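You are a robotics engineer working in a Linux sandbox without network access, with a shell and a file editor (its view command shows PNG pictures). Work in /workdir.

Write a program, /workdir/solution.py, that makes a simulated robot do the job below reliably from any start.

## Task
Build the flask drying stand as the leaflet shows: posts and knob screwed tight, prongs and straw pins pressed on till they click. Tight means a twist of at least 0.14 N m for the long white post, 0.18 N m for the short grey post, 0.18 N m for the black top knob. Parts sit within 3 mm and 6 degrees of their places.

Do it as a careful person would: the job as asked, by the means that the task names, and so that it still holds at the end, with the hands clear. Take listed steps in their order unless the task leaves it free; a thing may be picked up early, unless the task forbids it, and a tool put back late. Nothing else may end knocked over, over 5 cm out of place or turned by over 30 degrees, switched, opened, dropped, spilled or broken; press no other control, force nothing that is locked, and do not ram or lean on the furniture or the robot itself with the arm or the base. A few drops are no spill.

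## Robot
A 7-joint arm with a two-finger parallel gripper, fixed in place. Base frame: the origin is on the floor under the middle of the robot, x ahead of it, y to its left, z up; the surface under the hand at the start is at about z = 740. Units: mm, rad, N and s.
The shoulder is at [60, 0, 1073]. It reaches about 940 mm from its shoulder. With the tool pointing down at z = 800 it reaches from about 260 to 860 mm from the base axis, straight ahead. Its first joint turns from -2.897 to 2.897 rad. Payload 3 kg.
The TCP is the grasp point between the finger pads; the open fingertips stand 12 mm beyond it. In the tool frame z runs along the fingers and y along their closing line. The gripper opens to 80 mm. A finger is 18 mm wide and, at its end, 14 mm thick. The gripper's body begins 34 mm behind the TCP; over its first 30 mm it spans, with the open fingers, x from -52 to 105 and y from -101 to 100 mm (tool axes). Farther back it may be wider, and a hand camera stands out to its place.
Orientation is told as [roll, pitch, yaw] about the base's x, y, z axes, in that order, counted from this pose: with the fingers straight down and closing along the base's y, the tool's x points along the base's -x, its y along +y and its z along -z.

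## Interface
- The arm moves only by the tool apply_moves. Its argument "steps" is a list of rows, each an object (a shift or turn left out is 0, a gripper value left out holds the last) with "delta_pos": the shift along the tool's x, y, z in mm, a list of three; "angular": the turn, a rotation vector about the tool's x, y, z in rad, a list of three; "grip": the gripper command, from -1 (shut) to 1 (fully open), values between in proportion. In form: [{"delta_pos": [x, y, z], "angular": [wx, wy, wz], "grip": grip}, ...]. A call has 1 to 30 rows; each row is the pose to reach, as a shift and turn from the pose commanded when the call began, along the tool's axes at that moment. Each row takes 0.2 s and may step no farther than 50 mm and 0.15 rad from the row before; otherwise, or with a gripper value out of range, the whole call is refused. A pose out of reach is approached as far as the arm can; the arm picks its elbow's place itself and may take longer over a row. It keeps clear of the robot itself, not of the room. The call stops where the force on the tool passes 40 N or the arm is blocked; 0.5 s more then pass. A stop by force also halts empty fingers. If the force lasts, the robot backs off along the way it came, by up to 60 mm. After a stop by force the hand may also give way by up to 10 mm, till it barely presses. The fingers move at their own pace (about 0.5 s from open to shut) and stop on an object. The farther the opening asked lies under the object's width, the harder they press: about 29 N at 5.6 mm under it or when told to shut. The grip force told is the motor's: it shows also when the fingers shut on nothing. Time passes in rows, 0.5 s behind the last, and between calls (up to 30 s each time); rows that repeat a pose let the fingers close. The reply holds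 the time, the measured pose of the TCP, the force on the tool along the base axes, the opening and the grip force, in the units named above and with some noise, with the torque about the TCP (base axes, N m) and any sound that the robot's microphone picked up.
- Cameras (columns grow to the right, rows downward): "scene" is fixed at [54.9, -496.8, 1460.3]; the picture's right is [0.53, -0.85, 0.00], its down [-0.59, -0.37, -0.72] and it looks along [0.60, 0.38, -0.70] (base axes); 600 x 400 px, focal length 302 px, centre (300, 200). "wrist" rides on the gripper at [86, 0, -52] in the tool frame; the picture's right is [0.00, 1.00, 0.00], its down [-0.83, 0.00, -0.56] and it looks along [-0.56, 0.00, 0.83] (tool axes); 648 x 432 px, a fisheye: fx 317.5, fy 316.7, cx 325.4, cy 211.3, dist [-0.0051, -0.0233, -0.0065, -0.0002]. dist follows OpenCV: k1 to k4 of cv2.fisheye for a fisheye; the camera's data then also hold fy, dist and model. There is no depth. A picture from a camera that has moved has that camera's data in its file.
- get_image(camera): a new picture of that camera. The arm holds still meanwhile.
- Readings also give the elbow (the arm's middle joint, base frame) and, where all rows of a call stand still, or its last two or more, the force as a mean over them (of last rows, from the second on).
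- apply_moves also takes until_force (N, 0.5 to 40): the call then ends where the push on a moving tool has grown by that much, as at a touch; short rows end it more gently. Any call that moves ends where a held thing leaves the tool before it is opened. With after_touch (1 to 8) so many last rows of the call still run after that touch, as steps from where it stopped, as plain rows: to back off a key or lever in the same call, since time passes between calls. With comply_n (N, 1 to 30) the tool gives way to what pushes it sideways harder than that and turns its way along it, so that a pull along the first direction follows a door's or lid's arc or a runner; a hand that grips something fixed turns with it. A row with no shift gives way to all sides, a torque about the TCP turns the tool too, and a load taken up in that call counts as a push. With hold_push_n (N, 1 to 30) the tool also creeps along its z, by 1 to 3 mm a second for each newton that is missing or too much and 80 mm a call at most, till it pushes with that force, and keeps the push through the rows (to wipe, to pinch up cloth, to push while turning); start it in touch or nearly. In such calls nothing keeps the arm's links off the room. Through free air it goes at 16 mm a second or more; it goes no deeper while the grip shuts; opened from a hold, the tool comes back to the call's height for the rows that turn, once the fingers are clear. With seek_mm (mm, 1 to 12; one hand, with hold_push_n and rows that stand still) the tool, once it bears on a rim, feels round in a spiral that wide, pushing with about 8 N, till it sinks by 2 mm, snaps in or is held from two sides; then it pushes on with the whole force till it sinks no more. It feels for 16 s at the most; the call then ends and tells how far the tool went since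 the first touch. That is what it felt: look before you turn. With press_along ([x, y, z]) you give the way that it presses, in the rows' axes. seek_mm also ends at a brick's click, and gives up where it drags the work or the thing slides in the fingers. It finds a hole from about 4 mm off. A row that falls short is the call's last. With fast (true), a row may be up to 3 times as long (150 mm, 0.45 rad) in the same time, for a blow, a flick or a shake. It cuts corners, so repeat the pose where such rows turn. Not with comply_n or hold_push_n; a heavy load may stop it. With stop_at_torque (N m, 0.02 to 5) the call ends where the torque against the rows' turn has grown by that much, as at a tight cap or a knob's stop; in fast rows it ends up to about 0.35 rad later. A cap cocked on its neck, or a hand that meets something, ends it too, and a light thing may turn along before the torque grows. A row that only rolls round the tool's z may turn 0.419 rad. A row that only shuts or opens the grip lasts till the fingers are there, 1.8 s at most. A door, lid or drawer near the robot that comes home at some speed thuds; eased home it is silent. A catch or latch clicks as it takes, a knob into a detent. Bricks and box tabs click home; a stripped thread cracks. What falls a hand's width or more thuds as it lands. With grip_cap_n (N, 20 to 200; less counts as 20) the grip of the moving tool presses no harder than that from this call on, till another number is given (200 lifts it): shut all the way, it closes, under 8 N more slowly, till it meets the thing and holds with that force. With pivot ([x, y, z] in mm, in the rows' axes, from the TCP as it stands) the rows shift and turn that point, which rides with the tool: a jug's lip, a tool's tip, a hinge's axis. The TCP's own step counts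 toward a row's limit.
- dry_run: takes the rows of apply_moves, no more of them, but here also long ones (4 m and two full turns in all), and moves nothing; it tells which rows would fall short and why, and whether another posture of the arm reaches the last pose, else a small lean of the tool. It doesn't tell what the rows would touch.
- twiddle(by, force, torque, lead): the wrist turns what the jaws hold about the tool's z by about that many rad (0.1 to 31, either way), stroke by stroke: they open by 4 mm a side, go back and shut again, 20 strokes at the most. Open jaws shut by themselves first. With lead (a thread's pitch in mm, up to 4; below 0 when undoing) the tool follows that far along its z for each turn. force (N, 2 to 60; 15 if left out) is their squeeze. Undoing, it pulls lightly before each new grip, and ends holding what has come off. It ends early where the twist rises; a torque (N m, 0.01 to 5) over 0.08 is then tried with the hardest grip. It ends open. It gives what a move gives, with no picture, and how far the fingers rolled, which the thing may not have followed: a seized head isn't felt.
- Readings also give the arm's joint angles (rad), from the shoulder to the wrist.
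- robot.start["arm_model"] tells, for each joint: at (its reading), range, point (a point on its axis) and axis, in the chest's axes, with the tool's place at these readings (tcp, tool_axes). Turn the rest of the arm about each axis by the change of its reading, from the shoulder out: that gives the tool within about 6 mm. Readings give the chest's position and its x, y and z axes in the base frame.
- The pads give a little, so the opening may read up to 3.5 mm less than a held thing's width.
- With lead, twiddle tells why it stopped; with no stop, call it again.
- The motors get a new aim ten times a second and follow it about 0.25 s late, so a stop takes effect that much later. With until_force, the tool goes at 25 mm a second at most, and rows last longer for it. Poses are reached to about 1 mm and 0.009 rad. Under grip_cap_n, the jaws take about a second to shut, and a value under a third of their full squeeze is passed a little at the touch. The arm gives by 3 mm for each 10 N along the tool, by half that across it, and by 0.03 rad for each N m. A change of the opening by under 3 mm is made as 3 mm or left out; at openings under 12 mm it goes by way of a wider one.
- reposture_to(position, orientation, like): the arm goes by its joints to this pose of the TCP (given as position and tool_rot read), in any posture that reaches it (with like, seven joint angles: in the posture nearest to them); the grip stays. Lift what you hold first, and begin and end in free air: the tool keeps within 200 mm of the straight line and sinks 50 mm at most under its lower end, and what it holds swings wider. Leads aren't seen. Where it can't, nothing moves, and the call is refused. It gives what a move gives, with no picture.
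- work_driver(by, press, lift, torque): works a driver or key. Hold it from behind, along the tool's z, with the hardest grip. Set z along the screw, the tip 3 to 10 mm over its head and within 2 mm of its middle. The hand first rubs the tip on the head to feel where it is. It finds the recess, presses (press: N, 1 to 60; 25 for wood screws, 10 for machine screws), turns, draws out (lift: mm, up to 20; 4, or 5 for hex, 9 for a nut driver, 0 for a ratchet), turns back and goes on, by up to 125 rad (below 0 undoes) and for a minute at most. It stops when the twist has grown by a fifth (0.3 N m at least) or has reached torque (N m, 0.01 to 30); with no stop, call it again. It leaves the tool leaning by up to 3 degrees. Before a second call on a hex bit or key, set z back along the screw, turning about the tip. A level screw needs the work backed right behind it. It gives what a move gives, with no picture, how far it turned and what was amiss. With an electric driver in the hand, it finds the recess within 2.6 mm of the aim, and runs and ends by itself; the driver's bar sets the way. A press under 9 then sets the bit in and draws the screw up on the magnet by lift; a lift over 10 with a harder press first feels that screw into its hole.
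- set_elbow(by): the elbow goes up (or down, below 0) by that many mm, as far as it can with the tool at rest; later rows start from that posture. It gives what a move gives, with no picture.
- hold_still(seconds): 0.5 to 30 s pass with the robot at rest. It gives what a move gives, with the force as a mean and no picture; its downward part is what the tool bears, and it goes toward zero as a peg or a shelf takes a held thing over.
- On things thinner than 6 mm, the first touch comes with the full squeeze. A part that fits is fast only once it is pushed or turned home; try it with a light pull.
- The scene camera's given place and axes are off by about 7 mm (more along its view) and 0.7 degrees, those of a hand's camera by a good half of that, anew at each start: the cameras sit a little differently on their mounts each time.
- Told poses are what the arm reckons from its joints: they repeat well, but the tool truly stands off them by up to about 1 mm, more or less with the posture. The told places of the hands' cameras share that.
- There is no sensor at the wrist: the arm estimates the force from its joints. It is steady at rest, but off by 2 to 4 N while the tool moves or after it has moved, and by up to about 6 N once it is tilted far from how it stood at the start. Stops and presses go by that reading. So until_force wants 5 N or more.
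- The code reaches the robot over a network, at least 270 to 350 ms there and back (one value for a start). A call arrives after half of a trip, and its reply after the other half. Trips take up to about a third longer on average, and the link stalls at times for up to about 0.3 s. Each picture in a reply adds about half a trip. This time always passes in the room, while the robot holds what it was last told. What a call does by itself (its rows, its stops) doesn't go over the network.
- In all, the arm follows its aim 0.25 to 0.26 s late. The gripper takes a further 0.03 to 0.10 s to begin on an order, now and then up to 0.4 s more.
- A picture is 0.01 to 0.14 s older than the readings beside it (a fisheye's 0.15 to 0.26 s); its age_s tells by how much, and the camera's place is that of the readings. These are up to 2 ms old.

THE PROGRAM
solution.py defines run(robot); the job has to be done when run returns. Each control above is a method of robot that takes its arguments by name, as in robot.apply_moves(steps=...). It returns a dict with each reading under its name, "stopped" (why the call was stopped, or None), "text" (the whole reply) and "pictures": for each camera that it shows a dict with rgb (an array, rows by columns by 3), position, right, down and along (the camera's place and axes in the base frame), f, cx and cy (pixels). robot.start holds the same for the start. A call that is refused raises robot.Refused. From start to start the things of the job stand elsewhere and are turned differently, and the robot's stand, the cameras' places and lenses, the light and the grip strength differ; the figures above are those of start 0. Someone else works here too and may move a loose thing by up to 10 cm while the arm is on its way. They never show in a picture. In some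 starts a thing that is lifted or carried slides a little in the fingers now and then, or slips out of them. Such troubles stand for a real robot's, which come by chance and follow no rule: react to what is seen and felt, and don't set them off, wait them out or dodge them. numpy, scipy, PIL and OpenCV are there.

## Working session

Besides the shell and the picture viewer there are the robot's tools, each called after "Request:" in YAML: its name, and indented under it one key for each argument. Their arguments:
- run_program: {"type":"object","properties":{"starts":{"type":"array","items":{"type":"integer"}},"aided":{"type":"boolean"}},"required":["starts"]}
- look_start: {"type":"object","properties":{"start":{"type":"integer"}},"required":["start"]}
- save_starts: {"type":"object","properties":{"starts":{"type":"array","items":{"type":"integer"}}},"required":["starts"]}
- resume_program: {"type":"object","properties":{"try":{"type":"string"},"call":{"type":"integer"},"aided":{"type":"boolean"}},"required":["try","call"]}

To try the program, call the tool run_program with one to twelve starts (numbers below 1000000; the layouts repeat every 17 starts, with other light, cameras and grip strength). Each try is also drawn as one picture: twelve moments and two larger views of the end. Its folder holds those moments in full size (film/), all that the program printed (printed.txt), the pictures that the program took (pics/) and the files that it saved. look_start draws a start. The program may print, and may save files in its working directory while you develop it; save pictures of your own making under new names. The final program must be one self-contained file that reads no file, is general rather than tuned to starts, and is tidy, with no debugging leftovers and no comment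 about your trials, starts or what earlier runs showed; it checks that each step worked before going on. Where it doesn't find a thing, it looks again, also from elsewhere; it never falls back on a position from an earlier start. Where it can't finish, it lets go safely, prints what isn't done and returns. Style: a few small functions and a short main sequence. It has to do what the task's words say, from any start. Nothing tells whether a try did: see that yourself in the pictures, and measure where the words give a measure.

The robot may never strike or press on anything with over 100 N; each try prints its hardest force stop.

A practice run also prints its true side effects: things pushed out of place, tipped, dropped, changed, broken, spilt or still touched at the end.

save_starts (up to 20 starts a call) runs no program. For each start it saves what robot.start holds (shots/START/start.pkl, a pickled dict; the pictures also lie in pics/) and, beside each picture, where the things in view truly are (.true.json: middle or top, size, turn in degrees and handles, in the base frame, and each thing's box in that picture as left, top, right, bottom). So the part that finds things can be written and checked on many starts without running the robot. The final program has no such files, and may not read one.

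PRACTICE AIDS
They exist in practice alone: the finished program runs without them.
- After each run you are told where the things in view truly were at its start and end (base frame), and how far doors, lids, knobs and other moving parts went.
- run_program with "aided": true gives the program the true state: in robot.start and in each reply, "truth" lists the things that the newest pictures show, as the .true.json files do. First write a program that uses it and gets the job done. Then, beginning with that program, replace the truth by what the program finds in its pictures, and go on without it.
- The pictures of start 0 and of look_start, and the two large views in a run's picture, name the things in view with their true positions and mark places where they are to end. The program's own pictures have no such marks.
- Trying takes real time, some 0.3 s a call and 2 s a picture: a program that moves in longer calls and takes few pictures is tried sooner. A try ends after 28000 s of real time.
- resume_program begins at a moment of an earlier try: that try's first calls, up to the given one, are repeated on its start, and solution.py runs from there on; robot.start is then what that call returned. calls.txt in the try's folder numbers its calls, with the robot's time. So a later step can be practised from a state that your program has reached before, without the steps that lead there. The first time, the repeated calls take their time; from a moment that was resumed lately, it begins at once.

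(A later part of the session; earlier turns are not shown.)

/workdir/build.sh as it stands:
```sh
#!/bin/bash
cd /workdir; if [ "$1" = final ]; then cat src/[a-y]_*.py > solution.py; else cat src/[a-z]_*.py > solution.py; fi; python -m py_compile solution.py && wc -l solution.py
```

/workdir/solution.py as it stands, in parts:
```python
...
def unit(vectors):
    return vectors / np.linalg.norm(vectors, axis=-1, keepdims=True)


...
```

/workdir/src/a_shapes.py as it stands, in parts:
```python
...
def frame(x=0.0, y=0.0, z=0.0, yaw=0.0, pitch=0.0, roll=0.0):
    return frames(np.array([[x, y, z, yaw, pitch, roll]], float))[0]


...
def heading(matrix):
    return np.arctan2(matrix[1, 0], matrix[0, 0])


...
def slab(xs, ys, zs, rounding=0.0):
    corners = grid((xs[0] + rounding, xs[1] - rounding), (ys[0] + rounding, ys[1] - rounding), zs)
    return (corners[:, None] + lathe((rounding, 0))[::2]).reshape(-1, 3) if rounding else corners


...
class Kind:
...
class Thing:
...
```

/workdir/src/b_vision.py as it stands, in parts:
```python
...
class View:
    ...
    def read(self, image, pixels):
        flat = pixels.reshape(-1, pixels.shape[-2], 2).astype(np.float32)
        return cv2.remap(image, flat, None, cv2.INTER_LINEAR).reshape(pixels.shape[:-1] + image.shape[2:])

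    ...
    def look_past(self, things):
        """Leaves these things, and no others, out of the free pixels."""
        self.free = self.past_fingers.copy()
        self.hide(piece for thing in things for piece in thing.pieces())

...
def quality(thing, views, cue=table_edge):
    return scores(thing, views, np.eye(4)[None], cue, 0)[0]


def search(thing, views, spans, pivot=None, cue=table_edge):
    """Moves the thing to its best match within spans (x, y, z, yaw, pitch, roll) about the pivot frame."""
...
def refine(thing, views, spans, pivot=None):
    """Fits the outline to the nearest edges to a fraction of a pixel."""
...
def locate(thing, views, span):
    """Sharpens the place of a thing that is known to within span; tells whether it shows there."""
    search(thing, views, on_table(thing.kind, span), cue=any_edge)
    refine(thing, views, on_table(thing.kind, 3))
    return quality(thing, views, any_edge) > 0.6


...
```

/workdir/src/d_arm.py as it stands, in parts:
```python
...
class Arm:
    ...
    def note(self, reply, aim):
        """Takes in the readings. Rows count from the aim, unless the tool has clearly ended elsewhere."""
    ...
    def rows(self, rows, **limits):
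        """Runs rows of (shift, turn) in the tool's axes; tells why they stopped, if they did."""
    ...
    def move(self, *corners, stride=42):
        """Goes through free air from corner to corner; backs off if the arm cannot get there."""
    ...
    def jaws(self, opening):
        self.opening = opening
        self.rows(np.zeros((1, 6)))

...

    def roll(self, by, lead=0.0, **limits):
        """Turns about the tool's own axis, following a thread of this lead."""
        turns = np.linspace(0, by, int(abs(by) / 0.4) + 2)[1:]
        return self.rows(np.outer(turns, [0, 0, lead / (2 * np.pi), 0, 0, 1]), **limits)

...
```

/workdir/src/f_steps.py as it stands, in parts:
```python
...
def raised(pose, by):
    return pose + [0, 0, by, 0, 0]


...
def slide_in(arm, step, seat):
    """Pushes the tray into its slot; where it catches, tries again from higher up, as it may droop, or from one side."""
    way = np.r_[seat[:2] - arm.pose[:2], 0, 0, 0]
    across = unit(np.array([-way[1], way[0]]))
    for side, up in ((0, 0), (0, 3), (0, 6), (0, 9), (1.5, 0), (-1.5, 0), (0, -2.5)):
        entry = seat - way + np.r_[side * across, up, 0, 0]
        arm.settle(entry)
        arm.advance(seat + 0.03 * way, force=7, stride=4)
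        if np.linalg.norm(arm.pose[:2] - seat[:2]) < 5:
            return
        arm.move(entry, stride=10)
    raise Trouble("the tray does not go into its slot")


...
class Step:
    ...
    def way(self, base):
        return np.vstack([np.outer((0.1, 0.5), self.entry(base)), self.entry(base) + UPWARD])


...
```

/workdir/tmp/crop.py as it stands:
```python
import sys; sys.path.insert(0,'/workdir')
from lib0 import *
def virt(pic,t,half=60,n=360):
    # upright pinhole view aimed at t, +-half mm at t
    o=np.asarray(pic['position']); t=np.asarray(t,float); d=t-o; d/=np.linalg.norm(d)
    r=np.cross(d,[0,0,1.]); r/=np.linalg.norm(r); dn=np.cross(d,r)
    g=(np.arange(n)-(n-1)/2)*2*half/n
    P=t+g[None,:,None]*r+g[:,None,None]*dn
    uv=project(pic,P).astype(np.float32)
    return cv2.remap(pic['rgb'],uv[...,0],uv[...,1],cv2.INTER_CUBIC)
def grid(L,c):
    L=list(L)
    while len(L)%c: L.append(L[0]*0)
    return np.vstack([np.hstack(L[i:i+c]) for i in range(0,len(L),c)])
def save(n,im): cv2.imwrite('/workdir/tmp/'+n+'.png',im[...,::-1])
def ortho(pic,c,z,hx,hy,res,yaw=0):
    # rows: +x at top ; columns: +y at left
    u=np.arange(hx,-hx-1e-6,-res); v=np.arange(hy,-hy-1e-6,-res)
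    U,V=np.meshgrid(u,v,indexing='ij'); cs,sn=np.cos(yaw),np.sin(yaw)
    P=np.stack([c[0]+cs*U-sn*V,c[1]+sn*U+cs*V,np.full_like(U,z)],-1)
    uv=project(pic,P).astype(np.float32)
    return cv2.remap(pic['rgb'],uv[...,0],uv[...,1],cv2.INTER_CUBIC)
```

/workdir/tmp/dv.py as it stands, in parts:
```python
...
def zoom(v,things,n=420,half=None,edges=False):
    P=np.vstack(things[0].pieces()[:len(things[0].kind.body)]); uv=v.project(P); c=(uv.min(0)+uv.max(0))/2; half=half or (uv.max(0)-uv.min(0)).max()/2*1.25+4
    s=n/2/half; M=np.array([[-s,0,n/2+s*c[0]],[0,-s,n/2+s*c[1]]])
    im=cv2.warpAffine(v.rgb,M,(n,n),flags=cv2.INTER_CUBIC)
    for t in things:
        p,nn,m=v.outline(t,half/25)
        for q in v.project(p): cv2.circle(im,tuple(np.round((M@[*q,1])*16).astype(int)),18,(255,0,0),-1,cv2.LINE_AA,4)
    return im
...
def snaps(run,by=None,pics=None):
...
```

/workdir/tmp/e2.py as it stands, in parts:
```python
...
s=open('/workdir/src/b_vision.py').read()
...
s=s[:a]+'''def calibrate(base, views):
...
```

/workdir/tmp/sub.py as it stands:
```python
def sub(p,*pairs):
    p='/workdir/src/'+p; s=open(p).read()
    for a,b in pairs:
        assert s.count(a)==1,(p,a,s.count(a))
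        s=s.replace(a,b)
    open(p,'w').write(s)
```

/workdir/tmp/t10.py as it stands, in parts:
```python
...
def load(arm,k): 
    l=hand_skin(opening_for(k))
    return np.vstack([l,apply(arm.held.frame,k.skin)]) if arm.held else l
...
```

```bash
cd /workdir/tmp && cat > e1.py <<'EOF'
from sub import sub
sub('d_arm.py', ('''    def roll(self, by''', '''    def nudge(self, shift):
        """Pushes on by this little, whatever resists, and eases off again."""
        goal, axes = self.pose[:3] + shift, self.tool[:3, :3]
        self.rows([np.r_[shift @ axes, 0, 0, 0]] * 3)
        self.rows([np.r_[(self.pose[:3] - goal) @ axes, 0, 0, 0]])

    def roll(self, by'''))
sub('f_steps.py', ('''        if np.linalg.norm(arm.pose[:2] - seat[:2]) < 5:
            return
''', '''        if np.linalg.norm(arm.pose[:2] - seat[:2]) < 5:
            return arm.nudge(6.5 * unit(way[:3]))
'''))
EOF
python e1.py; cd ..; ./build.sh; cat >> solution.py <<'EOF'
def build(arm, bench):
    arm.opening=0.
    arm.note(arm.reply, np.eye(4))
    arm.nudge(np.array([6.5,0,0]))
    arm.jaws(48); arm.move(raised(arm.pose,55),stride=20)
def withdraw(arm,bench): pass
EOF
```

```text
1366 solution.py
```

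Request:
resume_program:
  try: "031_start42"
  call: 73

```text
start 42: the program ran to its end; ended at 175 s after 4 calls; force stops 0; side effects: none; picture: runs/035_start42/film.png
truly, at the start (base frame, mm): white drip tray middle [432.0, 141.0, 750.0], turned 68.0 degrees; green prong tip middle [693.0, 272.0, 752.0], turned 66.0 degrees; green prong tip middle [593.0, 458.0, 752.0], turned -8.0 degrees; green prong tip middle [554.0, -6.0, 752.0], turned -79.0 degrees; green prong tip middle [442.0, -45.0, 752.0], turned -87.0 degrees; brush cup middle [594.0, 363.0, 776.0], turned -86.0 degrees; green lid dish middle [555.0, -145.0, 750.0], turned -90.0 degrees; seal hanger middle [812.0, -329.0, 750.0], turned 69.0 degrees; flask prong middle [916.0, 308.0, 809.0], turned 107.0 degrees; flask prong middle [844.0, 336.0, 809.0], turned 1.0 degrees; flask prong middle [747.0, -202.0, 809.0], turned -92.0 degrees; flask prong middle [467.0, -184.0, 809.0], turned -64.0 degrees; straw pin middle [591.0, 253.0, 790.0], turned -97.0 degrees; straw pin middle [622.0, 301.0, 790.0], turned -95.0 degrees; long white post middle [523.0, -320.0, 795.0], turned -111.0 degrees; short grey post middle [716.0, -409.0, 782.0], turned -30.0 degrees
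truly, at the end (base frame, mm): white drip tray middle [682.0, 80.0, 758.0], turned -90.0 degrees; green prong tip middle [693.0, 272.0, 752.0], turned 66.0 degrees; green prong tip middle [593.0, 458.0, 752.0], turned -8.0 degrees; green prong tip middle [554.0, -6.0, 752.0], turned -79.0 degrees; green prong tip middle [442.0, -45.0, 752.0], turned -87.0 degrees; brush cup middle [594.0, 363.0, 776.0], turned -86.0 degrees; green lid dish middle [555.0, -145.0, 750.0], turned -90.0 degrees; seal hanger middle [812.0, -329.0, 750.0], turned 69.0 degrees; flask prong middle [916.0, 308.0, 809.0], turned 107.0 degrees; flask prong middle [844.0, 336.0, 809.0], turned 1.0 degrees; flask prong middle [747.0, -202.0, 809.0], turned -92.0 degrees; flask prong middle [467.0, -184.0, 809.0], turned -64.0 degrees; straw pin middle [591.0, 253.0, 790.0], turned -97.0 degrees; straw pin middle [622.0, 301.0, 790.0], turned -95.0 degrees; long white post middle [523.0, -320.0, 795.0], turned -111.0 degrees; short grey post middle [716.0, -409.0, 782.0], turned -30.0 degrees
Not done: drip tray, long white post, lid dish, short grey post, seal hanger, top knob, brush cup, straw pin, straw pin, flask prong, flask prong, flask prong, flask prong, prong tip, prong tip, prong tip, prong tip.
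```

```bash
cd /workdir && cat runs/035_start42/log.txt | cut -c1-200; cat shots/42/*.true.json 2>/dev/null | head -c 600; ls shots | head -40; ls shots/8 shots/8/pics
```

```text
[   1 p  0 t 170.2]      apply 3  [626.8  80.3 767. ] [-0.    0.01 -0.  ] F [-18.  -1.   2.] Tz -0.05 w 29.6 j [ 0.35  0.62 -0.19  2.09  0.24  0.46 -0.02]  
[   2 p  0 t 171.4]      apply 1  [626.8  79.8 766.7] [-0.  0. -0.] F [-1.  2. -0.] Tz 0.03 w 29.6 j [ 0.35  0.61 -0.19  2.1   0.24  0.45 -0.03]  
[   3 p  0 t 172.8]      apply 1  [626.9  79.9 767.5] [-0. -0. -0.] F [ 1.  1. -0.] Tz 0.0 w 48.4 j [ 0.35  0.61 -0.19  2.1   0.24  0.45 -0.02]  
[   4 p  0 t 174.5]      apply 4  [627.1  79.6 822.6] [-0. -0. -0.] F [-0. -0. -0.] Tz 0.04 w 48.4 j [ 0.38  0.48 -0.23  2.13  0.2   0.55  0.01]  
[   4 p  0 t 174.5] cpu 0.679666234
0
1
10
11
12
13
14
15
16
17
18
2
3
34
4
5
6
7
8
9
shots/8:
pics
start.pkl

shots/8/pics:
000_scene.json
000_scene.png
000_scene.true.json
000_wrist.json
000_wrist.png
000_wrist.true.json
```

```bash
cd /workdir && python - <<'EOF'
import json
for f in ('scene','wrist'):
    d=json.load(open(f'shots/8/pics/000_{f}.true.json'))
    for t in (d if isinstance(d,list) else d.get('things',d)):
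        print(f,t)
EOF
grep -n "< base" runs/031_start42/log.txt | cut -c1-120 | head -30
```

```text
scene {'name': 'white drip tray', 'centre': [432.0, 141.0, 750.0], 'size': [122.0, 135.0, 20.0], 'yaw': 68.0, 'tilt': 0, 'foot_top_z': [740.0, 760.0], 'box': [309, 223, 375, 284]}
scene {'name': 'green prong tip', 'centre': [693.0, 272.0, 752.0], 'size': [21.0, 21.0, 24.0], 'yaw': 66.0, 'tilt': 0, 'foot_top_z': [740.0, 764.0], 'box': [207, 258, 218, 269]}
scene {'name': 'green prong tip', 'centre': [593.0, 458.0, 752.0], 'size': [21.0, 21.0, 24.0], 'yaw': -8.0, 'tilt': 0, 'foot_top_z': [740.0, 764.0], 'box': [198, 362, 212, 378]}
scene {'name': 'green prong tip', 'centre': [554.0, -6.0, 752.0], 'size': [21.0, 21.0, 24.0], 'yaw': -79.0, 'tilt': 0, 'foot_top_z': [740.0, 764.0], 'box': [304, 189, 311, 199]}
scene {'name': 'green prong tip', 'centre': [442.0, -45.0, 752.0], 'size': [21.0, 21.0, 24.0], 'yaw': -87.0, 'tilt': 0, 'foot_top_z': [740.0, 764.0], 'box': [346, 189, 354, 198]}
scene {'name': 'brush cup', 'centre': [594.0, 363.0, 776.0], 'size': [46.0, 46.0, 72.0], 'yaw': -86.0, 'tilt': 0, 'foot_top_z': [740.0, 812.0], 'box': [211, 293, 243, 330]}
scene {'name': 'green lid dish', 'centre': [555.0, -145.0, 750.0], 'size': [96.0, 96.0, 20.0], 'yaw': -90.0, 'tilt': 0, 'foot_top_z': [740.0, 760.0], 'box': [306, 154, 336, 175]}
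scene {'name': 'seal hanger', 'centre': [812.0, -328.0, 750.0], 'size': [90.0, 78.0, 20.0], 'yaw': 69.0, 'tilt': 0, 'foot_top_z': [740.0, 760.0], 'box': [262, 114, 284, 128]}
scene {'name': 'flask prong', 'centre': [915.0, 308.0, 809.0], 'size': [30.0, 30.0, 139.0], 'yaw': 107.0, 'tilt': 0, 'foot_top_z': [740.0, 879.0], 'box': [89, 213, 131, 256]}
scene {'name': 'flask prong', 'centre': [843.0, 336.0, 809.0], 'size': [30.0, 30.0, 139.0], 'yaw': 1.0, 'tilt': 0, 'foot_top_z': [740.0, 879.0], 'box': [106, 234, 147, 276]}
scene {'name': 'flask prong', 'centre': [748.0, -202.0, 809.0], 'size': [30.0, 30.0, 139.0], 'yaw': -92.0, 'tilt': 0, 'foot_top_z': [740.0, 879.0], 'box': [267, 106, 276, 146]}
scene {'name': 'flask prong', 'centre': [467.0, -183.0, 809.0], 'size': [30.0, 30.0, 139.0], 'yaw': -64.0, 'tilt': 0, 'foot_top_z': [740.0, 879.0], 'box': [346, 125, 359, 167]}
scene {'name': 'straw pin', 'centre': [591.0, 254.0, 790.0], 'size': [23.0, 23.0, 100.0], 'yaw': -97.0, 'tilt': 0, 'foot_top_z': [740.0, 840.0], 'box': [250, 248, 262, 276]}
scene {'name': 'straw pin', 'centre': [622.0, 301.0, 790.0], 'size': [23.0, 23.0, 100.0], 'yaw': -95.0, 'tilt': 0, 'foot_top_z': [740.0, 840.0], 'box': [224, 263, 240, 291]}
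scene {'name': 'long white post', 'centre': [524.0, -320.0, 795.0], 'size': [28.0, 28.0, 110.0], 'yaw': -111.0, 'tilt': 0, 'foot_top_z': [740.0, 850.0], 'box': [339, 108, 349, 139]}
scene {'name': 'short grey post', 'centre': [716.0, -409.0, 782.0], 'size': [28.0, 28.0, 84.0], 'yaw': -30.0, 'tilt': 0, 'foot_top_z': [740.0, 824.0], 'box': [297, 94, 304, 117]}
wrist {'name': 'white drip tray', 'centre': [432.0, 141.0, 750.0], 'size': [122.0, 135.0, 20.0], 'yaw': 68.0, 'tilt': 0, 'foot_top_z': [740.0, 760.0], 'box': [419, 55, 544, 184]}
wrist {'name': 'green prong tip', 'centre': [693.0, 272.0, 752.0], 'size': [21.0, 21.0, 24.0], 'yaw': 66.0, 'tilt': 0, 'foot_top_z': [740.0, 764.0], 'box': [497, 268, 511, 284]}
wrist {'name': 'green prong tip', 'centre': [593.0, 458.0, 752.0], 'size': [21.0, 21.0, 24.0], 'yaw': -8.0, 'tilt': 0, 'foot_top_z': [740.0, 764.0], 'box': [586, 222, 598, 237]}
wrist {'name': 'green prong tip', 'centre': [554.0, -6.0, 752.0], 'size': [21.0, 21.0, 24.0], 'yaw': -79.0, 'tilt': 0, 'foot_top_z': [740.0, 764.0], 'box': [349, 201, 365, 221]}
wrist {'name': 'green prong tip', 'centre': [442.0, -45.0, 752.0], 'size': [21.0, 21.0, 24.0], 'yaw': -87.0, 'tilt': 0, 'foot_top_z': [740.0, 764.0], 'box': [320, 119, 338, 140]}
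wrist {'name': 'brush cup', 'centre': [594.0, 363.0, 776.0], 'size': [46.0, 46.0, 72.0], 'yaw': -86.0, 'tilt': 0, 'foot_top_z': [740.0, 812.0], 'box': [547, 218, 589, 269]}
wrist {'name': 'green lid dish', 'centre': [555.0, -145.0, 750.0], 'size': [96.0, 96.0, 20.0], 'yaw': -90.0, 'tilt': 0, 'foot_top_z': [740.0, 760.0], 'box': [219, 179, 289, 239]}
wrist {'name': 'seal hanger', 'centre': [812.0, -328.0, 750.0], 'size': [90.0, 78.0, 20.0], 'yaw': 69.0, 'tilt': 0, 'foot_top_z': [740.0, 760.0]}
wrist {'name': 'flask prong', 'centre': [915.0, 308.0, 809.0], 'size': [30.0, 30.0, 139.0], 'yaw': 107.0, 'tilt': 0, 'foot_top_z': [740.0, 879.0]}
wrist {'name': 'flask prong', 'centre': [843.0, 336.0, 809.0], 'size': [30.0, 30.0, 139.0], 'yaw': 1.0, 'tilt': 0, 'foot_top_z': [740.0, 879.0], 'box': [490, 312, 522, 355]}
wrist {'name': 'flask prong', 'centre': [748.0, -202.0, 809.0], 'size': [30.0, 30.0, 139.0], 'yaw': -92.0, 'tilt': 0, 'foot_top_z': [740.0, 879.0], 'box': [213, 291, 252, 368]}
wrist {'name': 'flask prong', 'centre': [467.0, -183.0, 809.0], 'size': [30.0, 30.0, 139.0], 'yaw': -64.0, 'tilt': 0, 'foot_top_z': [740.0, 879.0], 'box': [171, 137, 230, 214]}
wrist {'name': 'straw pin', 'centre': [591.0, 254.0, 790.0], 'size': [23.0, 23.0, 100.0], 'yaw': -97.0, 'tilt': 0, 'foot_top_z': [740.0, 840.0], 'box': [505, 222, 544, 274]}
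wrist {'name': 'straw pin', 'centre': [622.0, 301.0, 790.0], 'size': [23.0, 23.0, 100.0], 'yaw': -95.0, 'tilt': 0, 'foot_top_z': [740.0, 840.0], 'box': [520, 235, 559, 288]}
wrist {'name': 'long white post', 'centre': [524.0, -320.0, 795.0], 'size': [28.0, 28.0, 110.0], 'yaw': -111.0, 'tilt': 0, 'foot_top_z': [740.0, 850.0], 'box': [101, 180, 148, 239]}
wrist {'name': 'short grey post', 'centre': [716.0, -409.0, 782.0], 'size': [28.0, 28.0, 84.0], 'yaw': -30.0, 'tilt': 0, 'foot_top_z': [740.0, 824.0], 'box': [113, 270, 146, 315]}
41:[  38 p 16 t  67.2] < base [723.79  81.06 740.  ] 0.0014281591903097482 leaflet [830.31  13.29 740.  ] mount [ 1.6   
110:[  70 p 23 t 159.2] < base [723.79  81.06 740.  ] 0.0014
144:[  91 p 28 t 197.9] < base [724.    80.86 740.  ] 0.0006
227:[ 160 p 33 t 318.4] < base [724.62  81.43 740.  ] 0.003
260:[ 179 p 38 t 354.0] < base [724.28  81.41 740.  ] 0.001
329:[ 234 p 43 t 455.6] < base [724.44  81.36 740.  ] 0.0019
362:[ 253 p 48 t 491.9] < base [724.44  81.42 740.  ] 0.0013
462:[ 339 p 53 t 660.9] < base [724.66  81.81 740.  ] 0.0025
494:[ 357 p 58 t 690.1] < base [725.02  81.52 740.  ] 0.0031
536:[ 385 p 63 t 735.5] < base [724.39  81.47 740.  ] 0.0019
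575:[ 410 p 68 t 776.6] < base [724.84  81.47 740.  ] 0.0029
615:[ 436 p 73 t 820.4] < base [725.11  81.51 740.  ] 0.0022
653:[ 460 p 78 t 858.7] < base [724.83  81.39 740.  ] 0.003
714:[ 501 p 86 t 931.5] < base [724.78  81.59 740.  ] 0.0031
752:[ 525 p 91 t 969.2] < base [724.81  81.67 740.  ] 0.0001
794:[ 555 p100 t1023.7] < base [724.44  81.56 740.  ] 0.003332968486456104 leaflet [830.31  13.29 740.  ] mount [ 1.6   
825:[ 569 p104 t1054.7] < base [725.11  81.8  740.  ] 0.0046
873:[ 603 p109 t1110.4] < base [724.95  81.28 740.  ] 0.0022
911:[ 627 p114 t1149.5] < base [724.86  81.76 740.  ] 0.0028
```

```bash
cd /workdir && ls runs/035_start42/film runs/034_start42/film; cat tmp/dv.py; sed -n 1,310p src/b_vision.py
```

```text
runs/034_start42/film:
00_0s.png
01_12s.png
02_24s.png
03_39s.png
04_51s.png
05_64s.png
06_104s.png
07_118s.png
08_136s.png
09_154s.png
10_173s.png
11_183s.png

runs/035_start42/film:
00_167s.png
01_167s.png
02_167s.png
03_167s.png
04_167s.png
05_167s.png
06_175s.png
07_175s.png
08_175s.png
09_175s.png
10_175s.png
11_175s.png
import sys,pickle,json,glob,importlib,os
sys.path.insert(0,'/workdir/tmp')
src=''.join(open(f).read() for f in sorted(glob.glob('/workdir/src/[a-y]_*.py')))
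exec(compile(src,'all','exec'))
from crop import save, grid as tile
from st import truth
np.set_printoptions(precision=2,suppress=True,linewidth=200)
def tool_of(p):
    A=np.c_[p['right'],p['down'],p['along']]; C=np.array([[0,1,0],[-0.8290,0,-0.5592],[-0.5592,0,0.8290]]).T
    T=np.eye(4); T[:3,:3]=Rotation.from_matrix(A@C.T).as_matrix(); T[:3,3]=np.array(p['position'])-T[:3,:3]@[86,0,-52]; return T
def mkview(p,mount=np.zeros(6),w=80):
    v=View(p,tool_of(p),w,mount); v.rgb=p['rgb']; return v
def loadpic(f):
    j=json.load(open(f.replace('.png','.json'))); j['rgb']=cv2.imread(f)[...,::-1].copy(); return j
def zoom(v,things,n=420,half=None,edges=False):
    P=np.vstack(things[0].pieces()[:len(things[0].kind.body)]); uv=v.project(P); c=(uv.min(0)+uv.max(0))/2; half=half or (uv.max(0)-uv.min(0)).max()/2*1.25+4
    s=n/2/half; M=np.array([[-s,0,n/2+s*c[0]],[0,-s,n/2+s*c[1]]])
    im=cv2.warpAffine(v.rgb,M,(n,n),flags=cv2.INTER_CUBIC)
    for t in things:
        p,nn,m=v.outline(t,half/25)
        for q in v.project(p): cv2.circle(im,tuple(np.round((M@[*q,1])*16).astype(int)),18,(255,0,0),-1,cv2.LINE_AA,4)
    return im
def overlay(v,things):
    im=v.rgb.copy(); im[v.free==0]//=2
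    for t in things:
        for q in v.project(v.outline(t)[0]): 
            x,y=np.round(q).astype(int)
            if 0<=x<648 and 0<=y<432: im[y,x]=(255,0,0)
    return im[::-1,::-1].copy()
from scipy.spatial import cKDTree
def measure(v,t,reach=2.5):
    p,n,px,w=edges_near(v,t,reach); k=w>0.5; return px[k],n[k]
def icp(v,t,obs):
    px,n0=obs
    if not len(px): return np.zeros(0)
    p,n,m=v.outline(t,1); uv=v.project(p); d,i=cKDTree(np.c_[uv,3*n]).query(np.c_[px,3*n0]); return np.clip(((uv[i]-px)*n[i]).sum(1),-4,4)
def survey_of(s):
    m=np.load(f'/workdir/tmp/m{s}.npy'); P=pickle.load(open(f'/workdir/runs/011_start{s}/P.pkl','rb'))
    return [mkview(p,m[:6]) for p in P],Thing(BASE,frame(m[6],m[7],740,m[8]))

NAMES={'green prong tip':TIP,'brush cup':CUP,'green lid dish':DISH,'flask prong':PRONG,'straw pin':PIN,'long white post':LONG_POST,'short grey post':GREY_POST,'white drip tray':TRAY,'black top knob':KNOB,'seal hanger':HANGER}
DBG=[]
K={k.name:k for k in PARTS+(BASE,LEAFLET)}; K.update({k.name+'_':f for k,f in FALLEN.items()})
def world(s): return [Thing(K[n],f) for n,f in pickle.load(open(f'/workdir/tmp/w{s}.pkl','rb'))]
def topview(W,title='',extra=None,sc=0.55):
    im=np.full((int(760*sc),int(1200*sc),3),255,np.uint8); c=W[0].at
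    px=lambda P:np.c_[(c[1]+600-P[:,1])*sc,(c[0]+280-P[:,0])*sc].astype(np.int32)
    col={'light':(150,150,150),'dark':(0,0,0),'green':(40,130,60),'lime':(100,230,0),'orange':(255,130,0)}
    for t in W:
        for p in t.pieces(): cv2.fillConvexPoly(im,cv2.convexHull(px(p)),(80,80,255) if t.kind is PRONG else (220,220,160) if t.kind is LEAFLET else col[t.kind.colour])
    if extra is not None:
        for q in px(extra): cv2.circle(im,tuple(q),0,(255,0,0))
    cv2.circle(im,tuple(px(SHOULDER[None])[0]),int(795*sc),(255,0,0)); cv2.putText(im,title,(5,20),0,0.6,(0,0,0)); return im
CAL={**pickle.load(open('/workdir/tmp/cal0.pkl','rb')),**pickle.load(open('/workdir/tmp/cal1.pkl','rb'))}
def snaps(run,by=None,pics=None):
    d=f'/workdir/runs/{run}'; F=sorted([f for f in glob.glob(d+'/pics/*.png') if not f.endswith('000_scene.png')],key=lambda f:int(os.path.basename(f).split('_')[0])); mk=lambda L:[Thing(K[n],f.copy()) for n,f in L]
    for s in pickle.load(open(d+'/snaps.pkl','rb')):
        if by and s['by'] not in by: continue
        if pics is not None and s['pic'] not in pics: continue
        if run in CAL:
            off=np.array([0,0,CAL[run][1][2,3]-740]); s=dict(s,mount=CAL[run][0],offset=off,tool=frame(*-off)@s['tool'])
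        p=loadpic(F[s['pic']]); p['position']=p['position']-s['offset']; v=View(p,s['tool'],s['w'],s['mount']); v.rgb=p['rgb']
        s=dict(s,fixed=mk(s['fixed']),loose=mk(s['loose']),held=(mk(s['held']) or [None])[0]); s['view']=v
        yield s

# ---------------------------------------------------------------- seeing

OPPONENTS = np.array([[1, 0, 0], [-1, -1, 1], [0, 1, 0]], np.float32)    # red - green, blue - green, green


class View:
    """One picture of the wrist camera, with the pixels that are free to look through."""

    def __init__(self, picture, tool, opening, mount):
        self.light = cv2.GaussianBlur(picture["rgb"].astype(np.float32), (0, 0), 0.7) + 12
        self.colour = np.log(self.light) @ OPPONENTS
        self.centre = np.array([picture["cx"], picture["cy"]])
        self.focal = np.array([picture["f"], picture["fy"]])
        self.dist = np.r_[np.asarray(picture["dist"])[::-1], 1]
        self.told = np.eye(4)
        self.told[:3, :3] = Rotation.from_matrix(np.c_[picture["right"], picture["down"], picture["along"]]).as_matrix()
        self.told[:3, 3] = picture["position"]
        self.tool = tool
        self.set_mount(mount)
        rows, columns = np.indices(self.light.shape[:2])
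        self.free = (np.hypot(columns - self.centre[0], rows - self.centre[1]) < self.focal[0]).astype(np.uint8)
        self.free[[0, 1, -2, -1]] = 0
        self.hide(apply(tool, piece) for piece in fingers(opening + 2) + fingers(opening) + [PALM])
        self.past_fingers = self.free

    def set_mount(self, mount):
        self.inverse = np.linalg.inv(self.told @ frame(*mount))

    def project(self, points):
        local = apply(self.inverse, points)
        radius = np.hypot(local[..., 0], local[..., 1]) + 1e-9
        angle = np.minimum(np.arctan2(radius, local[..., 2]), 1.3)
        scale = angle * np.polyval(self.dist, angle ** 2) / radius
        return self.centre + self.focal * local[..., :2] * scale[..., None]

    def sight(self, point):
        """A frame at the point, with x along the line of sight."""
        x, y, z = point - np.linalg.inv(self.inverse)[:3, 3]
        return frame(*point, np.arctan2(y, x), np.arctan2(-z, np.hypot(x, y)))

    def read(self, image, pixels):
        flat = pixels.reshape(-1, pixels.shape[-2], 2).astype(np.float32)
        return cv2.remap(image, flat, None, cv2.INTER_LINEAR).reshape(pixels.shape[:-1] + image.shape[2:])

    def flatten(self, points):
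        local = apply(self.inverse, points)
        return local[:, :2] / np.maximum(local[:, 2:], 1.0)

    def rim(self, piece, spacing):
        """Points all round the silhouette of a convex piece, so many pixels apart, and the way along it."""
        corners = piece[cv2.convexHull(self.flatten(piece).astype(np.float32), returnPoints=False).ravel()]
        corners = np.vstack([corners, corners[:1]])
        run = np.r_[0, np.cumsum(np.linalg.norm(np.diff(self.project(corners), axis=0), axis=1) + 1e-9)]
        stops = np.linspace(0, run[-1], max(8, int(run[-1] / spacing)) * 2 + 1)[1::2]
        side = np.searchsorted(run, stops) - 1
        along = corners[side + 1] - corners[side]
        return corners[side] + along * ((stops - run[side]) / np.diff(run)[side])[:, None], along

    def covers(self, piece, points):
        hull = cv2.convexHull(self.flatten(piece).astype(np.float32))[:, 0]
        edge = np.roll(hull, -1, 0) - hull
        offset = self.flatten(points)[:, None] - hull
        inward = (edge[:, 0] * offset[..., 1] - edge[:, 1] * offset[..., 0]) / (np.hypot(*edge.T) + 1e-12)
        return inward.min(1) > -0.003

    def hide(self, pieces):
        for piece in pieces:
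            polygon = np.round(self.project(self.rim(piece, 3)[0])).astype(np.int32)
            cv2.fillPoly(self.free, [polygon], 0)

    def look_past(self, things):
        """Leaves these things, and no others, out of the free pixels."""
        self.free = self.past_fingers.copy()
        self.hide(piece for thing in things for piece in thing.pieces())

    def outline(self, thing, spacing=3, marks=True):
        """The visible edge points of a thing, their outward normals in the picture, and which belong to marks."""
        pieces = thing.pieces()
        if not self.read(self.free, self.project(pieces[0])[None]).any():
            return np.zeros((0, 3)), np.zeros((0, 2)), np.zeros(0, bool)
        marks = [apply(thing.frame, mark) for mark in thing.kind.marks if marks]
        found = []
        for piece in pieces[:len(thing.kind.body)] + marks:
            points, along = self.rim(piece, spacing)
            is_mark = any(piece is mark for mark in marks)
            others = [] if is_mark else [other for other in pieces if other is not piece]
            keep = ~np.any([self.covers(other, points) for other in others] + [np.zeros(len(points))], 0)
            found.append(np.c_[points, along, np.full(len(points), is_mark)][keep])
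        points, along, is_mark = np.hsplit(np.vstack(found), [3, 6])
        pixels = self.project(points)
        normals = (self.project(points + 1e-3 * along) - pixels)[:, ::-1] * [1, -1]
        normals /= np.linalg.norm(normals, axis=1)[:, None] + 1e-12
        keep = self.read(self.free, np.stack([pixels + 2 * normals, pixels - 2 * normals])).all(0)
        return points[keep], normals[keep], is_mark[keep, 0] > 0

    def step(self, pixels, normals, outside, inside):
        """The change of colour from so many pixels outside an edge to so many inside it."""
        return self.read(self.colour, pixels - inside * normals) - self.read(self.colour, pixels + outside * normals)


def any_edge(step, kind):
    """How plainly a change of colour shows an edge."""
    return np.linalg.norm(step * [4, 4, 1], axis=-1)


def table_edge(step, kind):
    """The same against the table, which is bluer than everything on it and brighter than the dark parts."""
    return step @ np.float32([2.5, -2.5, -0.4 * (kind.colour in ("grey", "black"))])


def plainness(step, is_mark, cue, kind):
    return np.where(is_mark, -step[..., 2], cue(step, kind))


def scores(thing, views, motions, cue, slack):
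    """For each motion of the thing, the share of its outline that lies within slack (mm) of an edge."""
    found = []
    for view in views:
        gap = max(1.5, slack * view.focal[0] / np.linalg.norm(apply(view.inverse, thing.at)))
        points, normals, is_mark = view.outline(thing, max(3, gap), marks=slack < 1.5)
        if len(points):
            step = view.step(view.project(apply(motions, points)), normals, gap, gap)
            found.append(np.tanh(plainness(step, is_mark, cue, thing.kind) / 0.3))
    return np.hstack(found + [np.zeros((len(motions), 4))]).mean(1)


def quality(thing, views, cue=table_edge):
    return scores(thing, views, np.eye(4)[None], cue, 0)[0]


def search(thing, views, spans, pivot=None, cue=table_edge):
    """Moves the thing to its best match within spans (x, y, z, yaw, pitch, roll) about the pivot frame."""
    spans = np.array(spans, float)
    while spans[:3].max() > 2:
        about = frame(*thing.at) if pivot is None else pivot
        motions = about @ frames(grid(*[np.linspace(-s, s, 9) if s else [0] for s in spans])) @ np.linalg.inv(about)
        thing.frame = motions[np.argmax(scores(thing, views, motions, cue, spans[:3].max() / 6))] @ thing.frame
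        spans /= 3


def edges_near(view, thing, reach):
    """For each outline point, the best edge within so many pixels: (points, normals, pixels, weights)."""
    points, normals, is_mark = view.outline(thing, 2)
    if not len(points):
        return points, normals, normals, np.zeros(0)
    offsets = np.arange(-reach - 0.75, reach + 0.8, 0.25)
    pixels = view.project(points)
    across = view.read(view.light, pixels + offsets[:, None, None] * normals)
    power = plainness((across[:-6] - across[6:]) / (across.mean(0) + 1) @ OPPONENTS, is_mark, any_edge, thing.kind)
    offsets = offsets[3:-3]
    best = np.argmax(power * np.exp(-0.3 * (offsets[:, None] / reach) ** 2), 0)
    weights = np.clip(power[best, np.arange(len(best))] / 0.3, 0, 1) * (np.abs(offsets[best]) < reach)
    return points, normals, pixels + offsets[best, None] * normals, weights


def misses(view, edges, motion):
    points, normals, pixels, weights = edges
    return ((view.project(apply(motion, points)) - pixels) * normals).sum(1) * weights


def solve(residuals, scale):
    """Robust least squares, with a weak pull toward zero; scale is each unknown's likely size."""
    scale = np.array(scale, float)
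    return scale * least_squares(lambda q: np.r_[residuals(q * scale), 0.3 * q], 0 * scale, loss="soft_l1", f_scale=0.4).x


def refine(thing, views, spans, pivot=None):
    """Fits the outline to the nearest edges to a fraction of a pixel."""
    for reach in (3, 2):
        about = frame(*thing.at) if pivot is None else pivot
        edges = [edges_near(view, thing, reach) for view in views]

        def motion(shift):
            return about @ frame(*shift) @ np.linalg.inv(about)

        best = solve(lambda shift: np.hstack([misses(v, e, motion(shift)) for v, e in zip(views, edges)]), spans)
        thing.frame = motion(best) @ thing.frame


def on_table(kind, span):
    """Spans for a thing that can only slide and turn on the table."""
    size = np.abs(np.vstack(kind.body)[:, :2]).max()
    return span, span, 0, min(0.4, span / size) if kind.period else 0, 0, 0


def locate(thing, views, span):
    """Sharpens the place of a thing that is known to within span; tells whether it shows there."""
    search(thing, views, on_table(thing.kind, span), cue=any_edge)
    refine(thing, views, on_table(thing.kind, 3))
    return quality(thing, views, any_edge) > 0.6


def calibrate(base, views):
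    """Finds how the camera truly sits on its mount from views of the base and the pads, and corrects the base."""
    sightings = [(view, kind) for view in views for kind in (BASE, PADS)]
    for rough in (True, False):
        found = []
        for view, kind in sightings:
            view.free = view.past_fingers if kind is BASE else np.ones_like(view.free)
            thing = Thing(kind, base.frame if kind is BASE else view.tool)
            if rough:
                search(thing, [view], (12, 12, 12, 0, 0, 0) if kind is BASE else (7, 7, 7, 0, 0, 0), cue=any_edge)
                refine(thing, [view], (3, 3, 3, 0.02, 0.02, 0.02))
            found.append((edges_near(view, thing, 2), np.linalg.inv(thing.frame)))

        def residuals(unknown):
            for view in views:
                view.set_mount(unknown[:6])
            moved = base.frame @ frame(*unknown[6:])
            return np.hstack([misses(view, edges, (moved if kind is BASE else view.tool) @ back)
                              for (view, kind), (edges, back) in zip(sightings, found)])

        best = solve(residuals, (4, 4, 4, 0.01, 0.01, 0.01, 4, 4, 2, 0.02))
        residuals(best)
        base.frame = base.frame @ frame(*best[6:])
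    return best[:6]


class TableMap:
    """How much the views show each place of a plane just above the table to differ from it."""

    xs, ys = np.arange(240, 1040, 3.0), np.arange(-740, 740, 3.0)

    def __init__(self, views, height):
        points = grid(self.xs, self.ys, [TABLE + height]).reshape(len(self.xs), -1, 3)
        self.layers = [(view, view.project(points)) for view in views]
        contrast = self.contrast(BASE)
        areas = ndimage.label(ndimage.binary_opening((contrast < 0.37) & (contrast != 0), iterations=4))[0]
        bare = np.argwhere(areas == 1 + np.bincount(areas.ravel())[1:].argmax())[:, ::-1].astype(np.int32)
        self.inland = 3 * ndimage.distance_transform_edt(cv2.fillConvexPoly(0 * contrast, cv2.convexHull(bare), 1))

    def contrast(self, kind):
        total = seen = 0
        for view, pixels in self.layers:
            free = view.read(view.free, pixels) > 0
            layer = view.read(table_edge(view.colour, kind), pixels)
            total = total + free * (layer - np.percentile(layer[free], 30))
            seen = seen + free
        return (total / np.maximum(seen, 1)).astype(np.float32)

    def spots(self, kind):
        """Places where a patch of about this kind's size stands out from its surroundings, the plainest first."""
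        contrast, radius = self.contrast(kind), kind.radius
        inner, smooth = (cv2.GaussianBlur(contrast, (0, 0), radius * k / 3) for k in (0.45, 0.2))
        ring = lathe(((1.3 * radius + 9) / 3, 0))[::3, :2].round()
        lift = inner - np.percentile([ndimage.shift(smooth, way, order=0, mode="nearest") for way in ring], 70, 0)
        i, j = np.nonzero((lift == ndimage.maximum_filter(lift, int(radius / 2) | 1)) & (lift > 0.06) & (self.inland > 20))
        return [(self.xs[i[k]], self.ys[j[k]]) for k in np.argsort(-lift[i, j])]


def has_its_colour(thing, views):
    """Whether enough of the thing is in view, and no other colour suits it clearly better than its own."""
    outlines = [(view, *view.outline(thing.as_part(), marks=False)) for view in views]
    steps = [view.step(view.project(points), normals, 7, 2.5) for view, points, normals, _ in outlines if len(points)]
    if sum(map(len, steps)) <= 25:
        return False
    step = np.median(np.vstack(steps), 0)
    off = {name: np.linalg.norm((step - colour) * [1, 1, 0.22]) for name, colour in COLOURS.items()}
    return off[thing.kind.colour] < min(off.values()) + 0.06


def shows(thing, views):
    """Whether the views show this very thing here."""
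    return quality(thing, views, any_edge) > 0.7 and has_its_colour(thing, views) and merit(thing, views) > 0.3


def shows_mouth(cup, view):
    """Whether the end that is taken for the cup's top is the dark, open one."""
    end, side = view.read(view.colour, view.project(apply(cup.frame, [[(0, 0, 71), (20, 0, 40)]])))[0, :, 2]
    return end < side - 0.7


def merit(thing, views):
    """How exactly the outline fits, for choosing among guesses that are much alike."""
    found = [(view, edges_near(view, thing, 2.5)) for view in views]
    errors = np.hstack([np.abs(misses(view, edges, np.eye(4))) + np.maximum(2 - 4 * edges[3], 0) for view, edges in found])
    return quality(thing, views) + quality(thing, views, any_edge) - np.minimum(np.r_[errors, 2], 2).mean()


def best_guess(guesses, views, span):
    for guess in guesses:
        search(guess, views, on_table(guess.kind, span))
    best = sorted(guesses, key=lambda guess: quality(guess, views) + quality(guess, views, any_edge))[-3:]
    for guess in best:
        refine(guess, views, on_table(guess.kind, 3))
    return max(best, key=lambda guess: merit(guess, views))


def guess_at(spot, kind, views):
    """The best fit of a kind near a spot on the table, whichever way it is turned."""
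    span = max(0.8 * kind.radius, 22 if kind.upright else 16)
    yaws = np.arange(0, kind.period, 1.4 * on_table(kind, span)[3]) if kind.period else [0]
    return best_guess([Thing(kind, frame(*spot, TABLE, yaw)) for yaw in yaws], views, span)


def find_parts(table, views, known, wanted, may_lie):
    """Looks all over the table for the wanted kinds, each as often as it is listed."""
    found = []
    for kind in filter(wanted.count, PARTS):
        for view in views:
            view.look_past(known + found)
        poses = [kind, FALLEN[kind]] if may_lie and kind in FALLEN else [kind]
        guesses = [guess_at(spot, pose, views) for spot in table.spots(kind)[:6 if kind.radius > 40 else 14] for pose in poses]
        taken = []
        for guess in sorted(guesses, key=lambda guess: -merit(guess, views)):
            if shows(guess, views) and all(np.linalg.norm(guess.at - other.at) > 20 for other in found + taken):
                taken.append(guess)
        found += taken[:wanted.count(kind)]
    return found
```

```bash
cd /workdir/tmp && cat > t16.py <<'EOF'
exec(open('dv.py').read())
import re
TAB=Kind('tab','light',[slab((-80.1,-56),(-14.9,14.9),(1.5,19.3),1)],period=2*np.pi)
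ims=[]
for run in sorted(os.listdir('../runs')):
    if run[:3] not in sys.argv[1].split(','): continue
    try: S=[s for s in snaps(run,by=['g'],pics=range(60)) if s['done']==1][0]
    except Exception as e: print(run,e); continue
    v=S['view']; base=S['fixed'][0]; v.look_past(S['loose']); ok=locate(base,[v],7)
    tab=Thing(TAB,base.frame@frame(-29,0,10)); search(tab,[v],(5,3,0,0,0,0),cue=any_edge); refine(tab,[v],(2,2,0.3,0.02,0,0))
    rel=(np.linalg.inv(base.frame)@tab.frame)
    L=open(f'../runs/{run}/log.txt').read().split('\n'); i=[k for k,l in enumerate(L) if '< line_up' in l][0]
    seat=np.array(re.findall(r'-?\d+\.?\d*',L[i].split('line_up')[1])[:5],float)
    j=[k for k in range(i,i+40) if 'until_force' in L[k]][-1]
    pos=np.array(re.findall(r'-?\d+\.?\d*',L[j].split('}')[1])[:3],float)
    print(run,ok,'tab',rel[:3,3],round(heading(rel),3),'q',round(quality(tab,[v],any_edge),2),'stop-seat',pos-seat[:3],'yaw',seat[3])
    ims.append(zoom(v,[tab,base],300,half=45))
save(tile(ims,6))
EOF
python t16.py 029,031,032
```

```text
029_start29 True tab [-29.57   0.07  10.59] 0.003 q 0.9 stop-seat [135.58   0.05  95.91] yaw -0.0
029_start30 True tab [-31.75   0.77   9.22] 0.001 q 0.94 stop-seat [139.57  -0.47  96.48] yaw 0.01
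029_start31 True tab [-29.46   0.6    6.86] -0.003 q 0.71 stop-seat [136.92   0.09  95.18] yaw 3.14
029_start32 True tab [-29.06   0.6    8.66] 0.0 q 0.88 stop-seat [138.63  -0.01  95.18] yaw 0.0
029_start33 True tab [-28.53  -0.19   7.89] 0.001 q 0.89 stop-seat [  -1.25 -431.48   53.72] yaw -0.01
029_start35 True tab [-29.06  -0.36   8.56] -0.0 q 0.88 stop-seat [ -27.69 -459.17   54.04] yaw -0.0
029_start36 True tab [-29.01   0.72   8.31] 0.002 q 0.88 stop-seat [136.62   0.13  96.47] yaw 0.01
029_start37 True tab [-29.33   1.66   6.81] 0.01 q 0.73 stop-seat [ -53.96 -457.4    53.93] yaw 3.14
029_start38 True tab [-29.03  -0.26   8.71] 0.002 q 0.91 stop-seat [139.04   0.57  95.07] yaw 0.01
029_start39 True tab [-31.19   1.35   9.23] 0.01 q 0.92 stop-seat [-100.04 -429.04   53.76] yaw -0.0
029_start41 True tab [-29.39  -0.25   8.74] -0.002 q 0.9 stop-seat [138.21   0.46  94.19] yaw 0.01
029_start51 True tab [-28.9   -0.56   7.84] -0.004 q 0.89 stop-seat [136.86   0.62  95.04] yaw 0.0
031_start40 True tab [-29.57   1.47  10.6 ] 0.019 q 0.85 stop-seat [138.2   -0.03  95.45] yaw -0.01
031_start42 True tab [-32.15   0.55  10.34] 0.007 q 0.93 stop-seat [137.11  -1.12  93.13] yaw -0.0
031_start43 True tab [-29.13   0.51   8.56] 0.002 q 0.88 stop-seat [134.6   -0.57  95.01] yaw 0.0
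031_start44 True tab [-28.86   0.     8.72] -0.004 q 0.92 stop-seat [-243.2  -352.78   52.36] yaw -0.0
031_start45 True tab [-29.41   0.76   8.97] -0.0 q 0.9 stop-seat [137.4   -1.    95.26] yaw -0.01
031_start46 True tab [-31.88  -1.15   9.69] -0.004 q 0.93 stop-seat [138.21   0.58  94.04] yaw 0.0
031_start47 True tab [-29.54   1.47  10.42] 0.011 q 0.82 stop-seat [-285.91  301.17   -8.58] yaw 0.0
031_start48 True tab [-27.81  -0.52   8.25] -0.014 q 0.71 stop-seat [136.08  -0.5   96.2 ] yaw 3.13
031_start49 True tab [-29.09  -0.42   8.71] 0.006 q 0.89 stop-seat [138.39   0.99  96.12] yaw 0.0
031_start50 True tab [-32.13   0.54   9.71] 0.001 q 0.93 stop-seat [  -3.43 -432.84   53.04] yaw -0.01
031_start52 True tab [-28.76  -1.19   8.25] -0.005 q 0.89 stop-seat [ -26.28 -459.28   52.31] yaw -0.01
031_start53 True tab [-28.87  -0.84   8.42] -0.001 q 0.9 stop-seat [138.7    0.51  95.36] yaw -0.0
032_start54 True tab [-28.98  -0.24   7.09] -0.009 q 0.7 stop-seat [ -52.97 -456.2    53.97] yaw 3.13
032_start55 True tab [-28.02   1.34   8.13] 0.006 q 0.65 stop-seat [135.89  -1.23  95.33] yaw 3.14
032_start56 True tab [-29.46   0.86  10.99] 0.013 q 0.88 stop-seat [ -98.47 -430.19   53.48] yaw 0.0
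032_start57 True tab [-28.92  -0.78   8.14] -0.001 q 0.83 stop-seat [138.83   0.93  95.59] yaw -0.01
032_start58 True tab [-28.63  -0.25   8.01] -0.002 q 0.9 stop-seat [137.01  -0.1   95.46] yaw 0.01
032_start59 True tab [-31.8   -0.19   9.37] -0.001 q 0.92 stop-seat [-3.18  0.43  1.64] yaw 0.0
032_start60 True tab [-29.22   1.09   8.84] 0.004 q 0.89 stop-seat [136.95  -1.73  95.9 ] yaw -0.0
032_start61 True tab [-32.03  -0.51  10.11] -0.001 q 0.93 stop-seat [-245.82 -351.55   53.09] yaw -0.0
032_start62 True tab [-28.93  -0.77   8.2 ] 0.0 q 0.91 stop-seat [138.02   0.42  96.37] yaw 0.01
032_start63 True tab [-29.02   0.78   8.39] 0.0 q 0.91 stop-seat [136.77  -1.01  94.99] yaw -0.01
032_start64 list index out of range
032_start65 True tab [-28.76   0.15   7.56] -0.006 q 0.75 stop-seat [137.51  -0.59  96.18] yaw 3.15Traceback (most recent call last):
  File "/workdir/tmp/t16.py", line 18, in <module>
    save(tile(ims,6))
    ~~~~^^^^^^^^^^^^^
TypeError: save() missing 1 required positional argument: 'im'
```

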